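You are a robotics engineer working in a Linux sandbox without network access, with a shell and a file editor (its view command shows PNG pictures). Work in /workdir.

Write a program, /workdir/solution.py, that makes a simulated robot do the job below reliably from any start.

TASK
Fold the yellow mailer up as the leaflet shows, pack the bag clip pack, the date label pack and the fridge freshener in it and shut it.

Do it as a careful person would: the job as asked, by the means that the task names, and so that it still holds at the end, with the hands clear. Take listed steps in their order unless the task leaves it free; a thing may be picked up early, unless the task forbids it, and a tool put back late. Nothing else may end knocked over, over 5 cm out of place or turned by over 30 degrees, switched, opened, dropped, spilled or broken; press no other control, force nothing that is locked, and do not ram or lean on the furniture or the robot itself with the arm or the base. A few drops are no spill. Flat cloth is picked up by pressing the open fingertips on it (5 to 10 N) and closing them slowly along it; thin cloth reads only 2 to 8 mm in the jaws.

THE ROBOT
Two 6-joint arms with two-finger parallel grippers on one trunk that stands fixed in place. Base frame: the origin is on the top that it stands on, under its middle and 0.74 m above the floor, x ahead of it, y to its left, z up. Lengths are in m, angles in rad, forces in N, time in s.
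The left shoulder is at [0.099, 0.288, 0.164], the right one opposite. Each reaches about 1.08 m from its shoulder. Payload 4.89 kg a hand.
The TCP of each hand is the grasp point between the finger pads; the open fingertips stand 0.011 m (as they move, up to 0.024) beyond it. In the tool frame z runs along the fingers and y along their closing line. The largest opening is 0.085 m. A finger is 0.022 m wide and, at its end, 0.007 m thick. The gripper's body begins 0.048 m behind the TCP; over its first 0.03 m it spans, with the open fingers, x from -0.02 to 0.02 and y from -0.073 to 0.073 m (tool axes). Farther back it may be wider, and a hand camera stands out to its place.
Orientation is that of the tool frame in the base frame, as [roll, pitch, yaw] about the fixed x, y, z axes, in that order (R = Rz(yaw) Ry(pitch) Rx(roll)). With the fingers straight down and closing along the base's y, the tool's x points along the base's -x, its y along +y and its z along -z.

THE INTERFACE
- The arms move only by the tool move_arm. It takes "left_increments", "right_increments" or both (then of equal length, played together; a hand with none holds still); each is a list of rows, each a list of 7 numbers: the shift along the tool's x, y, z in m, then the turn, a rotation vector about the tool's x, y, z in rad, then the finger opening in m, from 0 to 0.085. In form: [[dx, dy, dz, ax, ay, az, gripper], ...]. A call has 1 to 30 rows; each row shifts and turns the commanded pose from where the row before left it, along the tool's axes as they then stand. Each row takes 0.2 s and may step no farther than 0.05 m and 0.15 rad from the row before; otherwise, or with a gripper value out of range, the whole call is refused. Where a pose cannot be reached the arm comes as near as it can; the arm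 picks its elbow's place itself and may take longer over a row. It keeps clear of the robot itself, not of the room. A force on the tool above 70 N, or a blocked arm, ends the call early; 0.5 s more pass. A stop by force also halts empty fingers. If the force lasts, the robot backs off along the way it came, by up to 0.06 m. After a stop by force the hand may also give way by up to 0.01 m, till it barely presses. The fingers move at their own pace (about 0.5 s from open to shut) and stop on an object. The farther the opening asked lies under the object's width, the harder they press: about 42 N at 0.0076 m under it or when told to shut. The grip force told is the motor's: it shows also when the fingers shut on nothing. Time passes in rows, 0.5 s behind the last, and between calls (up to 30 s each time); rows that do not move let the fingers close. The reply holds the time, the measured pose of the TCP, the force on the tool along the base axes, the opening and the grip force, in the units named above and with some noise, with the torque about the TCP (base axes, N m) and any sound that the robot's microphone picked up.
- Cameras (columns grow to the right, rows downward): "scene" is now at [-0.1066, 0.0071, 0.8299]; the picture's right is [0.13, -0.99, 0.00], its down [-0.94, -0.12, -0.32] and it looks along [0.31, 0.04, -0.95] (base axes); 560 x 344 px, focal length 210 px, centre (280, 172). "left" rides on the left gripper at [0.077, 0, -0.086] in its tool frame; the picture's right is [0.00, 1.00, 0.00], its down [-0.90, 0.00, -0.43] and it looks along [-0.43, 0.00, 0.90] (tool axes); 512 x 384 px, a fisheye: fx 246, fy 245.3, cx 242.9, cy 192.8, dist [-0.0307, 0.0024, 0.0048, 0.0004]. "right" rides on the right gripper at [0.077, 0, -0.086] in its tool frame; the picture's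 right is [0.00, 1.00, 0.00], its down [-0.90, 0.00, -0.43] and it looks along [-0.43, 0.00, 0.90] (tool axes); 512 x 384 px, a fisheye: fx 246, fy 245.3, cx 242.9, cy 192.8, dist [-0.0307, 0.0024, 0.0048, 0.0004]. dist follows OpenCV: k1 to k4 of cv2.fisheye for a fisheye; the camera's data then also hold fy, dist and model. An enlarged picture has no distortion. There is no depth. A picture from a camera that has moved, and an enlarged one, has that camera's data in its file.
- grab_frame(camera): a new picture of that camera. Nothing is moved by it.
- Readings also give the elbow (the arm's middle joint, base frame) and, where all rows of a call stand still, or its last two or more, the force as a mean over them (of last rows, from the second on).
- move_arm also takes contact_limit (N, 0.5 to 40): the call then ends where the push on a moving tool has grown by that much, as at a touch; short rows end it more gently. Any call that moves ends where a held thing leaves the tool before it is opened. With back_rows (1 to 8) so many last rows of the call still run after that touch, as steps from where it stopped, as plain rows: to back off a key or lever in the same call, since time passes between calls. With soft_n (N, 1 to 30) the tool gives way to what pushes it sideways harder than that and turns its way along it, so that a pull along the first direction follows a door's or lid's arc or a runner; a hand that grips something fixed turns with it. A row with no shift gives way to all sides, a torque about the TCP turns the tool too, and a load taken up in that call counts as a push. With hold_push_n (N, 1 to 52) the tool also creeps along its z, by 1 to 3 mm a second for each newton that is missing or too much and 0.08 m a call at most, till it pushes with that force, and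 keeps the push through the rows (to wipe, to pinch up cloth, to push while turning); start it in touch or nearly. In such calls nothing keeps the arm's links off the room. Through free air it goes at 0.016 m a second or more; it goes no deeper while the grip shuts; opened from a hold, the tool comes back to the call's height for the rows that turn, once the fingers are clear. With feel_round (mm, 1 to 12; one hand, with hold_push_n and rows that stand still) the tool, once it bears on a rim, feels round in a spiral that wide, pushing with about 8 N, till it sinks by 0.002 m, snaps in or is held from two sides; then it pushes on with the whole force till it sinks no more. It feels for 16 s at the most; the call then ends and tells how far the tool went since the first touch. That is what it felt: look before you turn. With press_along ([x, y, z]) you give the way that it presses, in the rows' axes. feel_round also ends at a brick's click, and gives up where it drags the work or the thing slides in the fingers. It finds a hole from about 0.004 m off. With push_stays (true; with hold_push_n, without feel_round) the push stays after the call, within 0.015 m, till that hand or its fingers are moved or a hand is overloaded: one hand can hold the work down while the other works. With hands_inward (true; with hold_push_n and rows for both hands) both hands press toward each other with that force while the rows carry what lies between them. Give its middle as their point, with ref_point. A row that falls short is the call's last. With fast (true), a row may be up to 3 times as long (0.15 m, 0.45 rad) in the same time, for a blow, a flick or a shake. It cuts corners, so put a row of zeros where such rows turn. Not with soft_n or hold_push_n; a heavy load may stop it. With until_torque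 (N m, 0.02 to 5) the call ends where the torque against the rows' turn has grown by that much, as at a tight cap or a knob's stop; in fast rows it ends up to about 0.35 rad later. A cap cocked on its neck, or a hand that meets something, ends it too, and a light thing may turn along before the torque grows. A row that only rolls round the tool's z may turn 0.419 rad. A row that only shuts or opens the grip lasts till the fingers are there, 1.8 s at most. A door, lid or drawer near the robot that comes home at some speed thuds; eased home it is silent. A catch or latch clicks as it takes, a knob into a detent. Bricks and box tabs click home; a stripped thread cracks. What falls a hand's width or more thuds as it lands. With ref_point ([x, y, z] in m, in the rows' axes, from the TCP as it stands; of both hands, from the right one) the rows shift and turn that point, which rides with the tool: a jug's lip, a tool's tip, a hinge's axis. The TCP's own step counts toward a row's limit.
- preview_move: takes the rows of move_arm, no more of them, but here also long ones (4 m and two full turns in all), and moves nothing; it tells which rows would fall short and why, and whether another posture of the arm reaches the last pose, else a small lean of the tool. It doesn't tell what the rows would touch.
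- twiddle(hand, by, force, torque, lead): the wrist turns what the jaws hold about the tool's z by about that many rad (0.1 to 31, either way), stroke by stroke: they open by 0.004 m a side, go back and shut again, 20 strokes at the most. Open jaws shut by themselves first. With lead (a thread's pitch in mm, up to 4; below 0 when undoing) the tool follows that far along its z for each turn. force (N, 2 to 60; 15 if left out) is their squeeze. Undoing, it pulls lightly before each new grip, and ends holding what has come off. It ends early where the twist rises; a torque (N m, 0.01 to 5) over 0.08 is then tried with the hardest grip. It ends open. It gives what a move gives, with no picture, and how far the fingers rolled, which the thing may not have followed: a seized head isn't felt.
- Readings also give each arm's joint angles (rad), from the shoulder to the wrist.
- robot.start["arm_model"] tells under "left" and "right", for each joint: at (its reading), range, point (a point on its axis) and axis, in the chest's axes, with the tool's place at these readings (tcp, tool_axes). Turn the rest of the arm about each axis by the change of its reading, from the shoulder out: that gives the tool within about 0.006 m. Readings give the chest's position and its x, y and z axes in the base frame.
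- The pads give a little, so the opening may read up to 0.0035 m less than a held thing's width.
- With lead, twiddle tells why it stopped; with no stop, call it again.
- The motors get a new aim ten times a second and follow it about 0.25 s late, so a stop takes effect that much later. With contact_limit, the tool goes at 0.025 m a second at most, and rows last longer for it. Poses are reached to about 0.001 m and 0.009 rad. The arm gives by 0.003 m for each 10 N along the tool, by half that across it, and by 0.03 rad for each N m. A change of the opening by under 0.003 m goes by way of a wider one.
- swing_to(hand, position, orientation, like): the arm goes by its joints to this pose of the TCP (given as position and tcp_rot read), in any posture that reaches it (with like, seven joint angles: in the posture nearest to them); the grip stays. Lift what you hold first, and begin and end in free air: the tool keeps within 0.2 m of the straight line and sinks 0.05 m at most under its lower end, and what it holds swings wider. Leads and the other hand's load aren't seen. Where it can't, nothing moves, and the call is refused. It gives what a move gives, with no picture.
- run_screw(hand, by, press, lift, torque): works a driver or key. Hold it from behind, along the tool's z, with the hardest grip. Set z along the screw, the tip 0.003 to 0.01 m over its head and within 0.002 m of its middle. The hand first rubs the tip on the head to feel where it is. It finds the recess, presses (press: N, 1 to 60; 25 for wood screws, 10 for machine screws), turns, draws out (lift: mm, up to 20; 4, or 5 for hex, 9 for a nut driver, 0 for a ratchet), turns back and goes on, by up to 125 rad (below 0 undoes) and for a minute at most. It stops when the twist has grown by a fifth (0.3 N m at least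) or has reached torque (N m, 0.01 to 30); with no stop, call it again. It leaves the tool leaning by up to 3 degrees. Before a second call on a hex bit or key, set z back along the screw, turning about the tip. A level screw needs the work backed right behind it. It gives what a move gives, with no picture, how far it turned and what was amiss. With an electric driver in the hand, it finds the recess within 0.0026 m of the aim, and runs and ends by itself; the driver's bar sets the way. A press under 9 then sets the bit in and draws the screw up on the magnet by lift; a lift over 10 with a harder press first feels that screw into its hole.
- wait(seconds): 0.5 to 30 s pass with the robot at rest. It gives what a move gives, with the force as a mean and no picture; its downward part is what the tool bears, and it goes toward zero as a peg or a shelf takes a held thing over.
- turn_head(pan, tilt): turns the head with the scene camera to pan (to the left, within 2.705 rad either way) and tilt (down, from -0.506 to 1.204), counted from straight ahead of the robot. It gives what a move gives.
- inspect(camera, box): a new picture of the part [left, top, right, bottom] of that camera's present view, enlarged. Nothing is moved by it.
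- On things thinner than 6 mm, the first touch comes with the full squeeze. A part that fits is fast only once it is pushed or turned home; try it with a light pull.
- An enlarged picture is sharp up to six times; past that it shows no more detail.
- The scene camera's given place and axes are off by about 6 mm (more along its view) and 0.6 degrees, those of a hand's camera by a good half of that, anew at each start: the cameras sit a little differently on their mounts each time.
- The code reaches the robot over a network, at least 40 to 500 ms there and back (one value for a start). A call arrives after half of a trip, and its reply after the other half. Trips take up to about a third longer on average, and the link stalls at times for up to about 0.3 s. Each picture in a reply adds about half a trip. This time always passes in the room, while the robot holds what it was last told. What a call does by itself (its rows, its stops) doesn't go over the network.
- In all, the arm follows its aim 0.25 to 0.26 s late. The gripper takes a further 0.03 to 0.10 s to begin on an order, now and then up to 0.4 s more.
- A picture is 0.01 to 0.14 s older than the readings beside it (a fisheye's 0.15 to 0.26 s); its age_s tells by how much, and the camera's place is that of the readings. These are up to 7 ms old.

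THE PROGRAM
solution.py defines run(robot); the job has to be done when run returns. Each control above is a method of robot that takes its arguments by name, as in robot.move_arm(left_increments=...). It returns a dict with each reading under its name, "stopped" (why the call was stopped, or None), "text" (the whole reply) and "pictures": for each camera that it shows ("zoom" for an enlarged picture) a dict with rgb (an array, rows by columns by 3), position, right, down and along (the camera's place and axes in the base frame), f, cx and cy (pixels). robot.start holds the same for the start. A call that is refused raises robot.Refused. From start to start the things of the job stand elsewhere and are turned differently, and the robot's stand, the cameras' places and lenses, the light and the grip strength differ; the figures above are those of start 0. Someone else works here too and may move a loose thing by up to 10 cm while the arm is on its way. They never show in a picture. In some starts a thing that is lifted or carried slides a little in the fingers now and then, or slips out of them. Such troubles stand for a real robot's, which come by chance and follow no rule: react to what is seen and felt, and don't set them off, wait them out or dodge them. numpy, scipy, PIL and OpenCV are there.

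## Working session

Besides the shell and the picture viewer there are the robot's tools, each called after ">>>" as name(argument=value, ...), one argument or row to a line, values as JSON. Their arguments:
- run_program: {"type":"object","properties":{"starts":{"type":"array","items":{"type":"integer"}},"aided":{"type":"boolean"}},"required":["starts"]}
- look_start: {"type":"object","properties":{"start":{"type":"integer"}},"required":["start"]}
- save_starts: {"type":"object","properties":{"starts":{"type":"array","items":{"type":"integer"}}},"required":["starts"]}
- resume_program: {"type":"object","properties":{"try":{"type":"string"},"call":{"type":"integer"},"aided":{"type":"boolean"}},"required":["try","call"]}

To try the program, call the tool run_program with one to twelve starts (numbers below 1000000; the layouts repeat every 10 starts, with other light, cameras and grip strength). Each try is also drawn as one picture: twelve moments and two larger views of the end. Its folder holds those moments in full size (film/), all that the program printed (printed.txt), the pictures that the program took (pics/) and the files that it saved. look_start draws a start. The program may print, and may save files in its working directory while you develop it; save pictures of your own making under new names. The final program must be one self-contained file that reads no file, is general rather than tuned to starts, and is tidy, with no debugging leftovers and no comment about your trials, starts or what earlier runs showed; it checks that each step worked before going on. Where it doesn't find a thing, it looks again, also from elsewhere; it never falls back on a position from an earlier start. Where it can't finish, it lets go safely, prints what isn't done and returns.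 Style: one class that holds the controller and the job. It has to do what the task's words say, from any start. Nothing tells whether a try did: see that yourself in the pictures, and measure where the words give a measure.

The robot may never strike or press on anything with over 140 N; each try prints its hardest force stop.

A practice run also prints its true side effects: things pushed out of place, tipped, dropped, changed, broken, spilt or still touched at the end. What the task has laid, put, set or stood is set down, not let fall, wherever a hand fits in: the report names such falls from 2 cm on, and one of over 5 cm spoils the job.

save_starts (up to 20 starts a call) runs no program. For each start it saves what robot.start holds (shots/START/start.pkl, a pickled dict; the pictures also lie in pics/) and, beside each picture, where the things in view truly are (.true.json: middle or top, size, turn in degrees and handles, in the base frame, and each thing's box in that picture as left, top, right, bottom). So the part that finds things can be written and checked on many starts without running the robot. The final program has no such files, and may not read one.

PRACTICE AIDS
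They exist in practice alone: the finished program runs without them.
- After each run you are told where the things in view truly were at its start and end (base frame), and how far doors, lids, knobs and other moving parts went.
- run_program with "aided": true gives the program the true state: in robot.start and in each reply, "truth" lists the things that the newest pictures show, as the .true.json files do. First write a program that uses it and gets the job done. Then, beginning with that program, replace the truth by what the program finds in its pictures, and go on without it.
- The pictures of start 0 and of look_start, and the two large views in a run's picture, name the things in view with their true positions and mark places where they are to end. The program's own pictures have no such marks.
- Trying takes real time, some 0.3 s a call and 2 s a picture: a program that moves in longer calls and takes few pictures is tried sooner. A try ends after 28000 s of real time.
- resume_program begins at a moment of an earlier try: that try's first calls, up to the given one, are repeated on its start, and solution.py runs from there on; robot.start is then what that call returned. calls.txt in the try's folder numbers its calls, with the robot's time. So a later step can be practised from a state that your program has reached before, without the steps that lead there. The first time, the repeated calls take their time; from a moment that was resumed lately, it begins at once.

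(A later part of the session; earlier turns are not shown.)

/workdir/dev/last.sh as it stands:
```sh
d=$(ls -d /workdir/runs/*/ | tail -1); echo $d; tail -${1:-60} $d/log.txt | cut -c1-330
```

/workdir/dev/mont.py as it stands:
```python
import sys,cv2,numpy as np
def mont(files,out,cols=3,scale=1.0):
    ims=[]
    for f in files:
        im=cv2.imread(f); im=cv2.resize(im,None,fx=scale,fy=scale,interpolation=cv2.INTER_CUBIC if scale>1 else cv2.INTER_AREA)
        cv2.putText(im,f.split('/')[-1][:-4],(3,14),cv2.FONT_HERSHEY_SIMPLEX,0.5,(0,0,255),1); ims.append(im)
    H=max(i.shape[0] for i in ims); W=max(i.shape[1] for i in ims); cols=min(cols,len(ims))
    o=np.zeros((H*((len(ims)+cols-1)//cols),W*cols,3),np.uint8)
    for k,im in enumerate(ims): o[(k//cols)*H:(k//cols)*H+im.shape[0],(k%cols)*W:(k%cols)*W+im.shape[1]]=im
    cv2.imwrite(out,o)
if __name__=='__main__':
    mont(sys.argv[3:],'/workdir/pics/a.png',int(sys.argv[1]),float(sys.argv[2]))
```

>>> run_program(
  starts=[5],
  aided=true,
)

```text
start 5: the program ran to its end; ended at 163 s after 93 calls; force stops 1, the hardest at 70 N; side effects: none; picture: runs/024_start5/film.png
truly, at the start (base frame, m): yellow mailer middle [0.193, -0.019, 0.002], turned -72.0 degrees; bag clip pack middle [0.088, 0.272, 0.009], turned -177.0 degrees; yellow mailer inside top [0.197, -0.018, 0.003], turned -72.0 degrees; date label pack middle [0.251, 0.233, 0.008], turned -133.0 degrees; fridge freshener middle [0.109, -0.266, 0.009], turned -61.0 degrees; yellow mailer right lid wing middle [0.405, -0.077, 0.002], turned to 0.0 degrees (shut 90.0, open 0.0); yellow mailer tuck flap middle [0.453, 0.063, 0.002], turned to -0.0 degrees (shut 90.0, open 0.0); yellow mailer lid middle [0.369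, 0.037, 0.002], turned to -0.0 degrees (shut 90.0, open 0.0); yellow mailer right back ear middle [0.318, -0.111, 0.002], turned to 0.0 degrees (shut 90.0, open 0.0); yellow mailer back wall middle [0.282, 0.009, 0.002], turned to -0.0 degrees (shut 90.0, open 0.0); yellow mailer left lid wing middle [0.333, 0.15, 0.002], turned to 0.0 degrees (shut 90.0, open 0.0); yellow mailer right wall top middle [0.248, -0.19, 0.002], turned to 0.0 degrees (shut 90.0, open 0.0); yellow mailer right outer wall middle [0.236, -0.152, 0.002], turned to -0.0 degrees (shut 90.0, open 0.0); yellow mailer right inner wall middle [0.26, -0.228, 0.002], turned to 0.0 degrees (shut 90.0, open 0.0); mailer leaflet middle [0.427, -0.448, 0.133], turned -101.0 degrees; yellow mailer left back ear middle [0.243, 0.128, 0.002], turned to 0.0 degrees (shut 90.0, open 0.0)
truly, at the end (base frame, m): yellow mailer middle [0.193, 0.172, 0.002], turned -87.0 degrees; bag clip pack middle [-0.034, 0.237, 0.009], turned -177.0 degrees; yellow mailer inside top [0.197, 0.172, 0.003], turned -87.0 degrees; date label pack middle [-0.015, -0.115, 0.008], turned -135.0 degrees; fridge freshener middle [0.109, -0.266, 0.009], turned -61.0 degrees; yellow mailer lid middle [0.377, 0.18, 0.002], turned to 0.0 degrees (shut 90.0, open 0.0); yellow mailer front wall middle [0.1, 0.167, 0.002], turned to 0.2 degrees (shut 90.0, open 0.0); yellow mailer back wall middle [0.286, 0.176, 0.002], turned to -0.0 degrees (shut 90.0, open 0.0); yellow mailer left lid wing middle [0.371, 0.299, 0.002], turned to 0.2 degrees (shut 90.0, open 0.0); yellow mailer tuck flap middle [0.464, 0.184, 0.002], turned to 0.1 degrees (shut 90.0, open 0.0); yellow mailer right front ear middle [0.107, 0.042, 0.002], turned to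 0.0 degrees (shut 90.0, open 0.0); yellow mailer left back ear middle [0.278, 0.301, 0.002], turned to 0.2 degrees (shut 90.0, open 0.0); yellow mailer right outer wall middle [0.199, 0.032, 0.002], turned to 0.0 degrees (shut 90.0, open 0.0); yellow mailer right lid wing middle [0.382, 0.061, 0.002], turned to 0.2 degrees (shut 90.0, open 0.0); yellow mailer left front ear middle [0.095, 0.293, 0.002], turned to 0.1 degrees (shut 90.0, open 0.0); yellow mailer left outer wall middle [0.186, 0.312, 0.002], turned to 0.0 degrees (shut 90.0, open 0.0)
truly, parts that move: yellow mailer right lid wing turns from 90 (shut) to 0 (open) degrees: 0 at the start, 0 to 0.2 on the way, 0.2 at the end; yellow mailer tuck flap turns from 90 (shut) to 0 (open) degrees: -0 at the start, -0 to 0.1 on the way, 0.1 at the end; yellow mailer lid turns from 90 (shut) to 0 (open) degrees: -0 at the start, -0.1 to -0 on the way, 0 at the end; yellow mailer right back ear turns from 90 (shut) to 0 (open) degrees: 0 at the start, 0 to 0.1 on the way, 0.1 at the end; yellow mailer back wall turns from 90 (shut) to 0 (open) degrees: -0 at the start, -0 to 0.1 on the way, -0 at the end; yellow mailer left lid wing turns from 90 (shut) to 0 (open) degrees: 0 at the start, 0 to 0.2 on the way, 0.2 at the end; yellow mailer right wall top turns from 90 (shut) to 0 (open) degrees: 0 at the start, 0 to 0 on the way, -0 at the end; yellow mailer right outer wall turns from 90 (shut) to 0 (open) degrees: -0 at the start, -0 to -0 on the way, 0 at the end
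FAIL Failed('the blank could not be slid to where both hands reach it')
```

```bash
cd /workdir; sh dev/last.sh 70 | grep -v travel
```

```text
/workdir/runs/024_start5/
77.4 slide_blank r [ 5 41  3] e [-0.9  0.5  5. ] F [3 1 9] w0 
81.5 slide_blank l [-83 289   2] e [3.8 1.6 4.8] F [ 5 -1 16] w0 
81.5 slide_blank r [-140   73    2] e [-1.4 -0.5  4.6] F [ 5 -1 13] w0 
83.0 slide_blank l [-86 287  56] e [ 0.2 -0.4 -1.3] F [0 0 0] w0 
83.0 slide_blank r [-138   74   57] e [ 1.   0.8 -1. ] F [-1  0  0] w0 
  TRUTH locate M[62.  9.  2.]/-78.0/t0
91.1 slide_blank l [-14 259   2] e [1.4 0.1 4.8] F [-1 -5 12] w0 
91.1 slide_blank r [13 41  3] e [-2.4  0.   5. ] F [ 3 -2 13] w0 
93.6 slide_blank l [-21 263   2] e [2.2 2.3 4.9] F [1 1 8] w0 
93.6 slide_blank r [-40  42   2] e [-1.   0.4  4.8] F [5 0 9] w0 
95.1 slide_blank l [-22 261  59] e [0.8 0.3 1.6] F [ 0 -1  0] w0 
95.1 slide_blank r [-41  41  59] e [-1.7  0.1  1.4] F [0 0 0] w0 
  TRUTH locate M[38.  8.  2.]/-81.0/t0
102.8 slide_blank l [-22 256   2] e [-0.7 -1.9  4.8] F [-4 -5 14] w0 
102.8 slide_blank r [22 42  2] e [-0.   0.2  4.8] F [ 4 -2 12] w0 
104.9 slide_blank l [-22 257   2] e [-0.9  1.   4.9] F [-4  1 15] w0 
104.9 slide_blank r [-11  38   2] e [0.2 2.  4.8] F [ 7  1 16] w0 
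106.4 slide_blank l [-23 254  57] e [-1.8 -1.6 -0.2] F [ 0  0 -1] w0 
106.4 slide_blank r [-10  35  56] e [ 0.7 -1.2 -1.7] F [ 0  0 -1] w0 
  TRUTH locate M[25.  5.  2.]/-84.0/t0
114.2 slide_blank l [-25 256   2] e [ 2.2 -0.8  4.9] F [-4 -3 14] w0 
114.2 slide_blank r [26 43  2] e [-0.7 -0.3  4.7] F [ 1 -1 14] w0 
116.1 slide_blank l [-25 256   2] e [1.6 0.5 4.9] F [-3 -2 14] w0 
116.1 slide_blank r [ 7 38  2] e [1.  0.4 4.9] F [ 8  2 15] w0 
117.6 slide_blank l [-25 255  59] e [ 1.  -1.1  1.8] F [-1  0  0] w0 
117.6 slide_blank r [ 6 37 57] e [ 0.2 -0.8 -0.9] F [ 0  0 -1] w0 
  TRUTH locate M[22.  5.  2.]/-85.0/t0
125.6 slide_blank l [-28 257   2] e [-0.1  1.2  4.6] F [-2 -5 16] w0 
125.6 slide_blank r [26 43  2] e [-2.1 -0.5  4.8] F [ 3 -3 13] w0 
127.3 slide_blank l [-29 258   2] e [-0.9  2.8  4.6] F [-2  2 15] w0 
127.3 slide_blank r [ 9 39  2] e [-0.5  0.9  4.8] F [ 5  1 12] w0 
128.8 slide_blank l [-28 257  55] e [-0.2  1.8 -2.2] F [0 0 0] w0 
128.8 slide_blank r [ 9 37 56] e [-0.9 -0.8 -2. ] F [-1 -1  0] w0 
  TRUTH locate M[20.  4.  2.]/-85.0/t0
136.8 slide_blank l [-30 176   2] e [-0.8  0.   4.9] F [ 0 -4  7] w0 
136.8 slide_blank r [ 29 -35   2] e [0.1 0.9 4.8] F [ 4  1 11] w0 
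138.6 slide_blank l [-36 175   2] e [-1.  -0.   4.8] F [2 1 8] w0 
138.6 slide_blank r [  7 -40   2] e [1.1 0.3 4.7] F [ 5  0 12] w0 
140.1 slide_blank l [-36 173  61] e [-0.8 -2.4  3.1] F [ 0 -1  1] w0 
140.1 slide_blank r [  5 -42  58] e [-1.1 -1.5  0.9] F [-1  0  0] w0 
  TRUTH locate M[10.  2.  2.]/-87.0/t0
147.7 slide_blank l [-29 175   2] e [ 2.4 -0.3  4.7] F [-2 -5 18] w0 
147.7 slide_blank r [ 31 -35   2] e [-0.9  0.4  4.7] F [ 2 -1 11] w0 
149.2 slide_blank l [-29 175   2] e [ 2.1 -0.2  4.7] F [-1 -3 18] w0 
149.2 slide_blank r [ 19 -38   3] e [-0.2  0.8  5. ] F [ 6  3 13] w0 
150.7 slide_blank l [-31 174  58] e [ 0.4 -1.4  0. ] F [0 0 0] w0 
150.7 slide_blank r [ 19 -41  58] e [-0.6 -2.   0. ] F [0 0 0] w0 
  TRUTH locate M[10.  2.  2.]/-87.0/t0
158.4 slide_blank l [-32 175   2] e [-0.  -0.1  4.8] F [-2 -6 13] w0 
158.4 slide_blank r [ 32 -36   2] e [-0.  -0.6  4.7] F [ 4 -1 13] w0 
159.9 slide_blank l [-32 176   2] e [-0.1  0.6  4.8] F [-1 -2 12] w0 
159.9 slide_blank r [ 19 -39   2] e [-0.7 -0.4  4.8] F [ 5  2 11] w0 
161.4 slide_blank l [-30 176  59] e [1.3 0.6 1.7] F [-1  0  0] w0 
161.4 slide_blank r [ 17 -41  59] e [-2.1 -2.7  1.7] F [0 0 0] w0 
  TRUTH locate M[8. 3. 2.]/-87.0/t0
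FAIL Failed('the blank could not be slid to where both hands reach it') [('main', 906), ('slide_blank', 736)]
```

```bash
cd /workdir && grep -v travel runs/024_start5/log.txt | head -36 | cut -c1-330; python3 dev/mont.py 3 0.8 runs/024_start5/film/0[3-7]* runs/024_start5/film/11*
```

```text
PARK date label pack ('right', (1, 0, 0), array([ -0.015,  -0.115, 225.   ]))
PARK bag clip pack None
15.2 take r [-222  133   23] e [-0.1  0.4 -0.9] F [0 0 0] w72 
17.0 take r [-221  133    2] e [ 0.6 -0.4  1.5] F [ 0 -1  1] w72 
18.2 take r [-221  133    2] e [0.1 0.  0.6] F [ 0 -1  3] w49 
19.9 take r [-220  132   45] e [ 1.2 -0.8 -1.7] F [1 0 0] w49 
26.4 set_down r [  25 -228   10] e [-1.7 -0.2 -0. ] F [1 0 0] w49 
28.2 set_down r [  27 -229    2] e [-0.  -1.  10.3] F [0 0 0] w49 5 (right hand): the force on the tool changed by as much as was asked; the commanded pose now lies on the row's line, as far along as the tool got
29.5 set_down r [  26 -228    2] e [-0.8  0.8 -0.1] F [0 0 0] w72 
31.0 set_down r [  27 -227   63] e [1.5 0.4 0.5] F [0 0 0] w72 
PARK bag clip pack None
42.9 press r [-310  -11   19] e [-1.  -1.2  2.4] F [0 0 0] w0 
43.9 press r [-310  -11   17] e [0.2 0.  1.3] F [2 0 4] w0 
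45.0 press r [-311  -10   17] e [-0.6  0.7  3. ] F [ 2 -1 10] w0 
48.5 drag_pack r [-314 -144   17] e [0.1 0.6 3. ] F [2 2 6] w0 
49.8 release r [-315 -145   67] e [-0.2 -0.8  2.5] F [0 0 0] w0 
PARK drag bag clip pack [   0.088    0.272 -177.   ] [  -0.034    0.237 -177.   ]
65.5 slide_blank l [ -4 260   2] e [0.  0.1 4.9] F [-1  0 11] w0 
65.5 slide_blank r [ 2 39  3] e [-1.7 -0.8  5. ] F [ 2 -2 11] w0 
68.0 slide_blank l [-38 278   3] e [ 75.6 -28.7   5.1] F [0 0 1] w0 9 (right hand): the force on the tool passed 
68.0 slide_blank r [-58  59   3] e [115.7 -37.    5.1] F [-1  1  2] w0 9 (right hand): the force on the tool passed 
69.5 slide_blank l [-37 280  64] e [1.  1.3 1.2] F [ 0 -1  0] w0 
69.5 slide_blank r [-59  59  63] e [-0.2  0.9  0.8] F [0 0 1] w0 
  TRUTH locate M[160.  10.   2.]/-73.0/t0
77.4 slide_blank l [ -5 261   2] e [0.9 0.7 4.8] F [ 0  0 13] w0 
77.4 slide_blank r [ 5 41  3] e [-0.9  0.5  5. ] F [3 1 9] w0 
81.5 slide_blank l [-83 289   2] e [3.8 1.6 4.8] F [ 5 -1 16] w0 
81.5 slide_blank r [-140   73    2] e [-1.4 -0.5  4.6] F [ 5 -1 13] w0 
83.0 slide_blank l [-86 287  56] e [ 0.2 -0.4 -1.3] F [0 0 0] w0 
83.0 slide_blank r [-138   74   57] e [ 1.   0.8 -1. ] F [-1  0  0] w0 
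  TRUTH locate M[62.  9.  2.]/-78.0/t0
91.1 slide_blank l [-14 259   2] e [1.4 0.1 4.8] F [-1 -5 12] w0 
91.1 slide_blank r [13 41  3] e [-2.4  0.   5. ] F [ 3 -2 13] w0 
93.6 slide_blank l [-21 263   2] e [2.2 2.3 4.9] F [1 1 8] w0 
93.6 slide_blank r [-40  42   2] e [-1.   0.4  4.8] F [5 0 9] w0 
95.1 slide_blank l [-22 261  59] e [0.8 0.3 1.6] F [ 0 -1  0] w0 
```

View /workdir/pics/a.png

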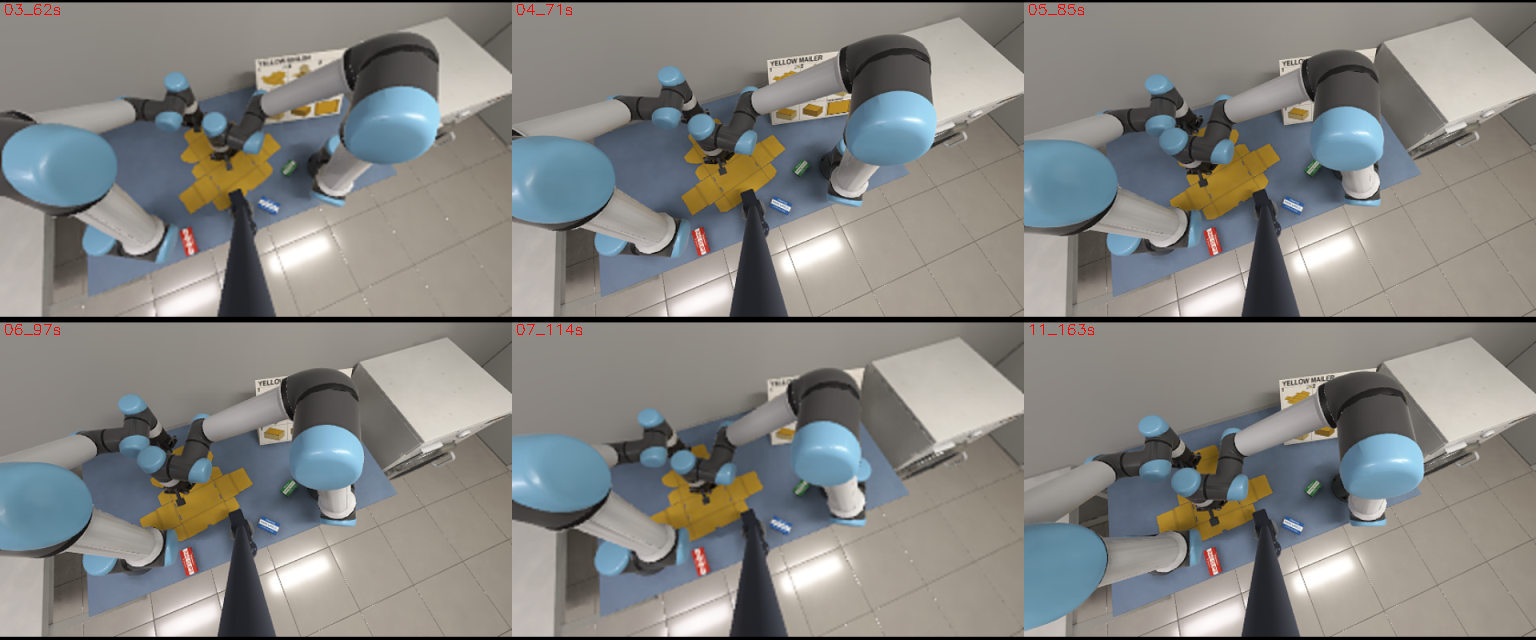

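```bash
cd /workdir; cat src/00_head.py src/05_paths.py
```

```text
"""Fold a roll-end mailer, pack three small packs in it and shut it, with two arms.

Hand poses are those of the shut fingertips. The mailer's own axes start in the middle of its
floor: x runs to its right side wall, y to its lid, z up. Angles of creases are in degrees.
"""
import cv2
import numpy as np
from scipy.spatial import cKDTree
from scipy.spatial.transform import Rotation

HANDS = ("left", "right")
OTHER = {"left": "right", "right": "left"}
X, Y, UP = np.eye(3)

# Gripper: the shut tips lie TIP beyond the TCP; PAD is half their size along the tool's x and y.
TIP = 0.0243
PAD = (0.011, 0.0075)
STIFFNESS = 3600.0

# Right arm (the left one is its mirror image): shoulder, link lengths and joint ranges.
SHOULDER = np.array([0.06, -0.42, 0.164])
BASES = np.array([SHOULDER, SHOULDER * (1, -1, 1)])
UPPER, FORE, WRIST_1, WRIST_2, FLANGE = 0.425, 0.392, 0.134, 0.100, 0.242
JOINT_LOW = np.array([-2.967, -1.658, 0.25, -1.152, 0.30, -3.054])
JOINT_HIGH = np.array([2.967, 1.955, 2.862, 4.765, 2.84, 3.054])
LINK_RADII = np.array([0.065, 0.06, 0.05, 0.055, 0.038, 0.04, 0.04, 0.04, 0.04, 0.018, 0.012, 0.012, 0.022])
SELF_MARGIN = np.array([[0.04 if 5 <= j <= 7 and i <= 2 else 0.03 if j >= 8 and i <= 4 else -1.0
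                         for j in range(13)] for i in range(13)])
OTHER_MARGIN = np.array([[0.03 if min(i, j) <= 2 else 0.008 for j in range(13)] for i in range(13)])
MAST = (np.array([[0, 0, 0.05], [-0.09, 0, 0.11], [0.0, 0, 0.12]]),
        np.array([[0, 0, 0.06], [0.045, 0, 0.11], [-0.13, 0, 0.8]]), np.array([0.05, 0.028, 0.024]))

# The blank: thickness, and the distances of its creases and edges from the middle of the floor.
CARD = 0.003
HALF_X, HALF_Y, WALL = 0.103, 0.0565, 0.073
WALL_TOP, INNER, SIDE_END = 0.1762, 0.183, 0.2535
EAR, EAR_END, WING, WING_END = 0.100, 0.151, 0.092, 0.155
LID, FLAP, FLAP_END = 0.1296, 0.2389, 0.305

# The packs: length, width and height.
PACKS = {"date label pack": (0.085, 0.050, 0.016), "fridge freshener": (0.075, 0.045, 0.017),
         "bag clip pack": (0.100, 0.045, 0.018)}

# Places (x, y, turn) of the mailer at which both arms can do the steps, with its lid away from the robot.
FOR_WALLS, FOR_EARS, FOR_SIDE = np.array([(0.19, 0.18, -90), (0.28, 0.155, -90), (0.28, 0.09, -90)])


def blank_panels():
    """Name: (parent, point of its crease, way from the crease into the panel, outline lying flat)."""
    def strip(x0, x1, y0, y1):
        return [(x0, y0), (x1, y0), (x1, y1), (x0, y1)]

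    corner = [(0.065 + 0.022 * np.cos(a), FLAP_END - 0.022 + 0.022 * np.sin(a)) for a in np.radians([0, 30, 60, 90])]
    panels = {
        "floor": (None, None, None, strip(-HALF_X, HALF_X, -HALF_Y, HALF_Y)),
        "front": ("floor", (0, -HALF_Y), (0, -1), strip(-EAR, EAR, -LID, -HALF_Y)),
        "back": ("floor", (0, HALF_Y), (0, 1), strip(-EAR, EAR, HALF_Y, LID)),
        "lid": ("back", (0, LID), (0, 1), strip(-WING, WING, LID, FLAP)),
        "flap": ("lid", (0, FLAP), (0, 1),
                 [(0.087, FLAP)] + corner + [(-x, y) for x, y in corner[::-1]] + [(-0.087, FLAP)]),
    }
    ear = [(EAR, 0.0595), (EAR_END, 0.0595), (EAR_END, 0.111), (0.127, 0.125), (EAR, 0.127)]
    wing = [(WING, 0.131), (0.112, 0.138), (0.135, 0.155), (WING_END, 0.179), (WING_END, 0.209), (WING, 0.231)]
    inner = [(INNER, -0.0535), (SIDE_END, -0.051), (SIDE_END, 0.051), (INNER, 0.0535)]
    for side in (1, -1):
        for name, parent, crease, outline in (
                ("outer", "floor", HALF_X, strip(HALF_X, WALL_TOP, -0.058, 0.058)),
                ("top", ("outer", side), WALL_TOP, strip(WALL_TOP, INNER, -0.0535, 0.0535)),
                ("inner", ("top", side), INNER, inner),
                ("front ear", "front", EAR, [(x, -y) for x, y in ear]),
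                ("back ear", "back", EAR, ear),
                ("wing", "lid", WING, wing)):
            panels[name, side] = (parent, (side * crease, 0), (side, 0), [(side * x, y) for x, y in outline])
    return panels


PANELS = blank_panels()


class Failed(Exception):
    """A step that did not work."""


def unit(v):
    v = np.asarray(v, float)
    return v / np.linalg.norm(v)


def cross(a, b):
    return np.array([a[1] * b[2] - a[2] * b[1], a[2] * b[0] - a[0] * b[2], a[0] * b[1] - a[1] * b[0]])


def turn(axis, degrees):
    return Rotation.from_rotvec(np.radians(degrees) * np.asarray(axis, float)).as_matrix()


def heading(degrees):
    return np.array([np.cos(np.radians(degrees)), np.sin(np.radians(degrees)), 0.0])


def axes(z, x):
    """Tool axes from the way of the fingers and, roughly, the side that the camera is on."""
    z = unit(z)
    x = unit(np.asarray(x, float) - z * np.dot(x, z))
    return np.column_stack([x, cross(z, x), z])


def leaning(toward, degrees, camera):
    """Fingers down and the camera on one side; then the hand leans over toward another."""
    return turn(unit(cross(UP, toward)), degrees) @ axes(-UP, camera)


def tip_on(point, normal, tool):
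    """Where the shut tips are when their edge or corner touches a face at this point."""
    return point + sum(half * np.tanh(8 * normal @ tool[:, i]) * tool[:, i] for i, half in enumerate(PAD))


def tips_short(opening):
    """How far the tips stand back from their shut place as the jaws open."""
    return 0.0567 - np.sqrt(0.057 ** 2 - (opening / 2 - 0.006) ** 2)


def joints_for(hand, tip, tool):
    """The six joint angles for a pose, elbow up, or None."""
    mirror = np.array([1, -1 if hand == "left" else 1, 1])
    z, x = tool[:, 2] * mirror, tool[:, 0] * mirror
    wrist = tip * mirror - (FLANGE + TIP) * z - SHOULDER
    radius = np.hypot(wrist[0], wrist[1])
    if radius <= WRIST_1 + 0.01:
        return None
    pan = (np.arctan2(wrist[1], wrist[0]) - np.arcsin(WRIST_1 / radius) + np.pi) % (2 * np.pi) - np.pi
    out = np.array([np.cos(pan), np.sin(pan), 0])
    normal = cross(UP, out)
    link = unit(cross(z, normal) + 1e-9)
    end = wrist - WRIST_2 * link
    reach, height = end @ out, end[2]
    bend = (reach ** 2 + height ** 2 - UPPER ** 2 - FORE ** 2) / (2 * UPPER * FORE)
    if abs(bend) >= 1:
        return None
    elbow = np.arccos(bend)
    lift = np.arctan2(reach, height) - np.arctan2(FORE * np.sin(elbow), UPPER + FORE * bend)
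    first = JOINT_LOW[3] - 0.18
    pitch = (lift + elbow + np.pi / 2 - np.arctan2(link @ out, link[2]) - first) % (2 * np.pi) + first
    return np.array([pan, lift, elbow, pitch, np.arccos(np.clip(z @ normal, -1, 1)),
                     np.arctan2(-x @ cross(z, link), -x @ link)])


def arm_at(hand, q, opening=0.0):
    """The pose of the tips at these joint angles, and the arm as capsules (ends, ends, radii)."""
    out = np.array([np.cos(q[0]), np.sin(q[0]), 0])
    n = cross(UP, out)
    upper, fore, link = (np.sin(a) * out + np.cos(a) * UP for a in (q[1], q[1] + q[2], q[1] + q[2] - q[3] + np.pi / 2))
    elbow = SHOULDER + UPPER * upper
    joint = elbow + FORE * fore
    wrist = joint + WRIST_1 * n + WRIST_2 * link
    z = np.sin(q[4]) * cross(n, link) + np.cos(q[4]) * n
    x = -np.cos(q[5]) * link - np.sin(q[5]) * cross(z, link)
    y, tcp, half = cross(z, x), wrist + FLANGE * z, opening / 2
    knuckle = (0.05 + 0.3 * half) * y
    ends = np.array([
        (SHOULDER - 0.164 * UP, SHOULDER + 0.02 * UP), (SHOULDER + 0.038 * n, SHOULDER + 0.158 * n),
        (SHOULDER + 0.138 * n, SHOULDER + 0.138 * n + 0.4 * upper), (elbow + 0.027 * n, elbow + 0.147 * n),
        (elbow + 0.007 * n, joint + 0.007 * n), (joint - 0.006 * n, joint + 0.134 * n),
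        (wrist - 0.12 * link, wrist), (wrist - 0.02 * z, wrist + 0.07 * z), (wrist + 0.07 * z, tcp - 0.09 * z),
        (tcp - 0.07 * z - knuckle, tcp - 0.07 * z + knuckle),
        (tcp + 0.012 * z + (half + 0.002) * y, tcp - 0.035 * z + (half + 0.018) * y),
        (tcp + 0.012 * z - (half + 0.002) * y, tcp - 0.035 * z - (half + 0.018) * y),
        (tcp - 0.10 * z + 0.04 * x, tcp - 0.10 * z + 0.08 * x)])
    mirror = np.array([1, -1 if hand == "left" else 1, 1])
    ends, z, x = ends * mirror, z * mirror, x * mirror
    return tcp * mirror + TIP * z, np.column_stack([x, cross(z, x), z]), (ends[:, 0], ends[:, 1], LINK_RADII)


def capsule_gaps(one, two):
    u, v = (one[1] - one[0])[:, None], (two[1] - two[0])[None]
    w = one[0][:, None] - two[0][None]
    uu, vv, uv, uw, vw = ((a * b).sum(-1) for a, b in ((u, u), (v, v), (u, v), (u, w), (v, w)))
    s = np.clip((uv * vw - uw * vv) / np.maximum(uu * vv - uv * uv, 1e-12), 0, 1)
    t = np.clip((uv * s + vw) / vv, 0, 1)
    s = np.clip((uv * t - uw) / uu, 0, 1)
    return np.linalg.norm(w + u * s[..., None] - v * t[..., None], axis=-1) - one[2][:, None] - two[2][None]


def point_gap(capsules, points):
    start, end, radius = capsules
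    way = end - start
    length = (way * way).sum(1)
    along = points @ way.T - (start * way).sum(1)
    share = np.clip(along / length, 0, 1)
    square = (points ** 2).sum(1)[:, None] - 2 * points @ start.T + (start ** 2).sum(1) - share * (2 * along - share * length)
    return (np.sqrt(np.maximum(square.min(0), 0)) - radius).min()


def panel_frames(place, creases):
    """For each panel the turn and shift that take it from the flat blank's middle plane to the base frame."""
    frames = {"floor": (turn(UP, place[2]), np.array([place[0], place[1], CARD / 2]))}
    for name, (parent, point, way, _) in list(PANELS.items())[1:]:
        rotation, shift = frames[parent]
        point, fold = np.array([*point, 0.0]), turn((way[1], -way[0], 0), creases[name])
        frames[name] = (rotation @ fold, shift + rotation @ (point - fold @ point))
    return frames


def outline_points(outline, step):
    corners = np.array(outline, float)
    return np.concatenate([np.linspace(a, b, int(np.linalg.norm(b - a) / step) + 1, endpoint=False)
                           for a, b in zip(corners, np.roll(corners, -1, 0))])


def panel_points(outline):
    rim = outline_points(outline, 0.014)
    middle = rim.mean(0)
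    flat = np.concatenate([rim, middle + 0.6 * (rim[::2] - middle), middle + 0.25 * (rim[::5] - middle)])
    return np.column_stack([flat, np.zeros(len(flat))])


PANEL_POINTS = {name: panel_points(panel[3]) for name, panel in PANELS.items()}
FLAT = dict.fromkeys(list(PANELS)[1:], 0.0)
FLAT_POINTS = np.concatenate(list(PANEL_POINTS.values()))


def placed(points, place):
    return points @ turn(UP, place[2]).T + (place[0], place[1], 0)


def nearest(one, two):
    """The least distance, seen from above, between two sets of points."""
    return cKDTree(two[:, :2]).query(one[:, :2])[0].min() if len(two) else 1.0


def pack_points(name, place):
    length, width, height = PACKS[name]
    grid = np.meshgrid(np.linspace(-length, length, 6) / 2, np.linspace(-width, width, 3) / 2, [height])
    return placed(np.reshape(grid, (3, -1)).T, place)


def route_between(*places):
    """Places of the mailer in small steps from one to the next."""
    legs = [np.linspace(a, b, int(np.abs((b - a) / (0.012, 0.012, 4)).max()) + 1, endpoint=False)
            for a, b in zip(places, places[1:])]
    return np.concatenate(legs + [places[-1:]])


def on_panel(hinge, out, angle, radius, tool):
    """The tips touching the underside of a panel that has been raised by angle from the way out."""
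    a = np.radians(angle)
    along, under = np.cos(a) * out + np.sin(a) * UP, np.sin(a) * out - np.cos(a) * UP
    return tip_on(hinge + CARD / 2 * (UP + under) + radius * along, under, tool)


def on_edge(hinge, out, angle, length, tool, overlap=0.0):
    """The side of the fingers against the free edge of a panel, with the tips reaching past it by overlap."""
    a = np.radians(angle)
    along, under = np.cos(a) * out + np.sin(a) * UP, np.sin(a) * out - np.cos(a) * UP
    across = unit(out - tool[:, 2] * (out @ tool[:, 2]))
    width = sum(half * abs(across @ tool[:, i]) for i, half in enumerate(PAD))
    return hinge + CARD / 2 * (UP + under) + length * along + width * across + overlap * tool[:, 2]


def scoop_path(hinge, out, length, camera, lean, top):
    """From the table at a panel's edge: tilt the fingers under it while taking it up along its arc."""
    path = []
    for rise in np.arange(0.0012, np.radians(top) * length, 0.0016):
        if rise < 0.014 or round(rise / 0.0016) % 3 == 0:
            tool = leaning(out, min(lean, 2500 * (rise - 0.0012)), camera)
            path.append((on_edge(hinge, out, np.degrees(rise / length), length, tool), tool))
    return path


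def ear_path(side, end, wall_angle, top):
    """Round an ear of the front (end -1) or back (end 1) wall, pushing it low down and near its tip."""
    path, height, tilt = [], 0.021, np.radians(wall_angle)
    for angle in np.arange(-25, top + 1, 7.5):
        a = np.radians(angle)
        along, normal = np.array([side * np.cos(a), -end * np.sin(a), 0]), np.array([side * np.sin(a), end * np.cos(a), 0])
        swing = np.clip(100 - angle, -35, 10) if end > 0 else np.clip(angle - 110, -10, 5)
        toward = heading(swing) * (side, 1, 1)
        tool = leaning(toward, 35, toward)
        point = np.array([side * EAR, end * (HALF_Y + height / np.tan(tilt)), 0]) + 0.037 * along + CARD / 2 * normal
        tip = tip_on(point, normal, tool)
        path.append((np.array([tip[0], tip[1], 0.015]), tool))
    return path
```

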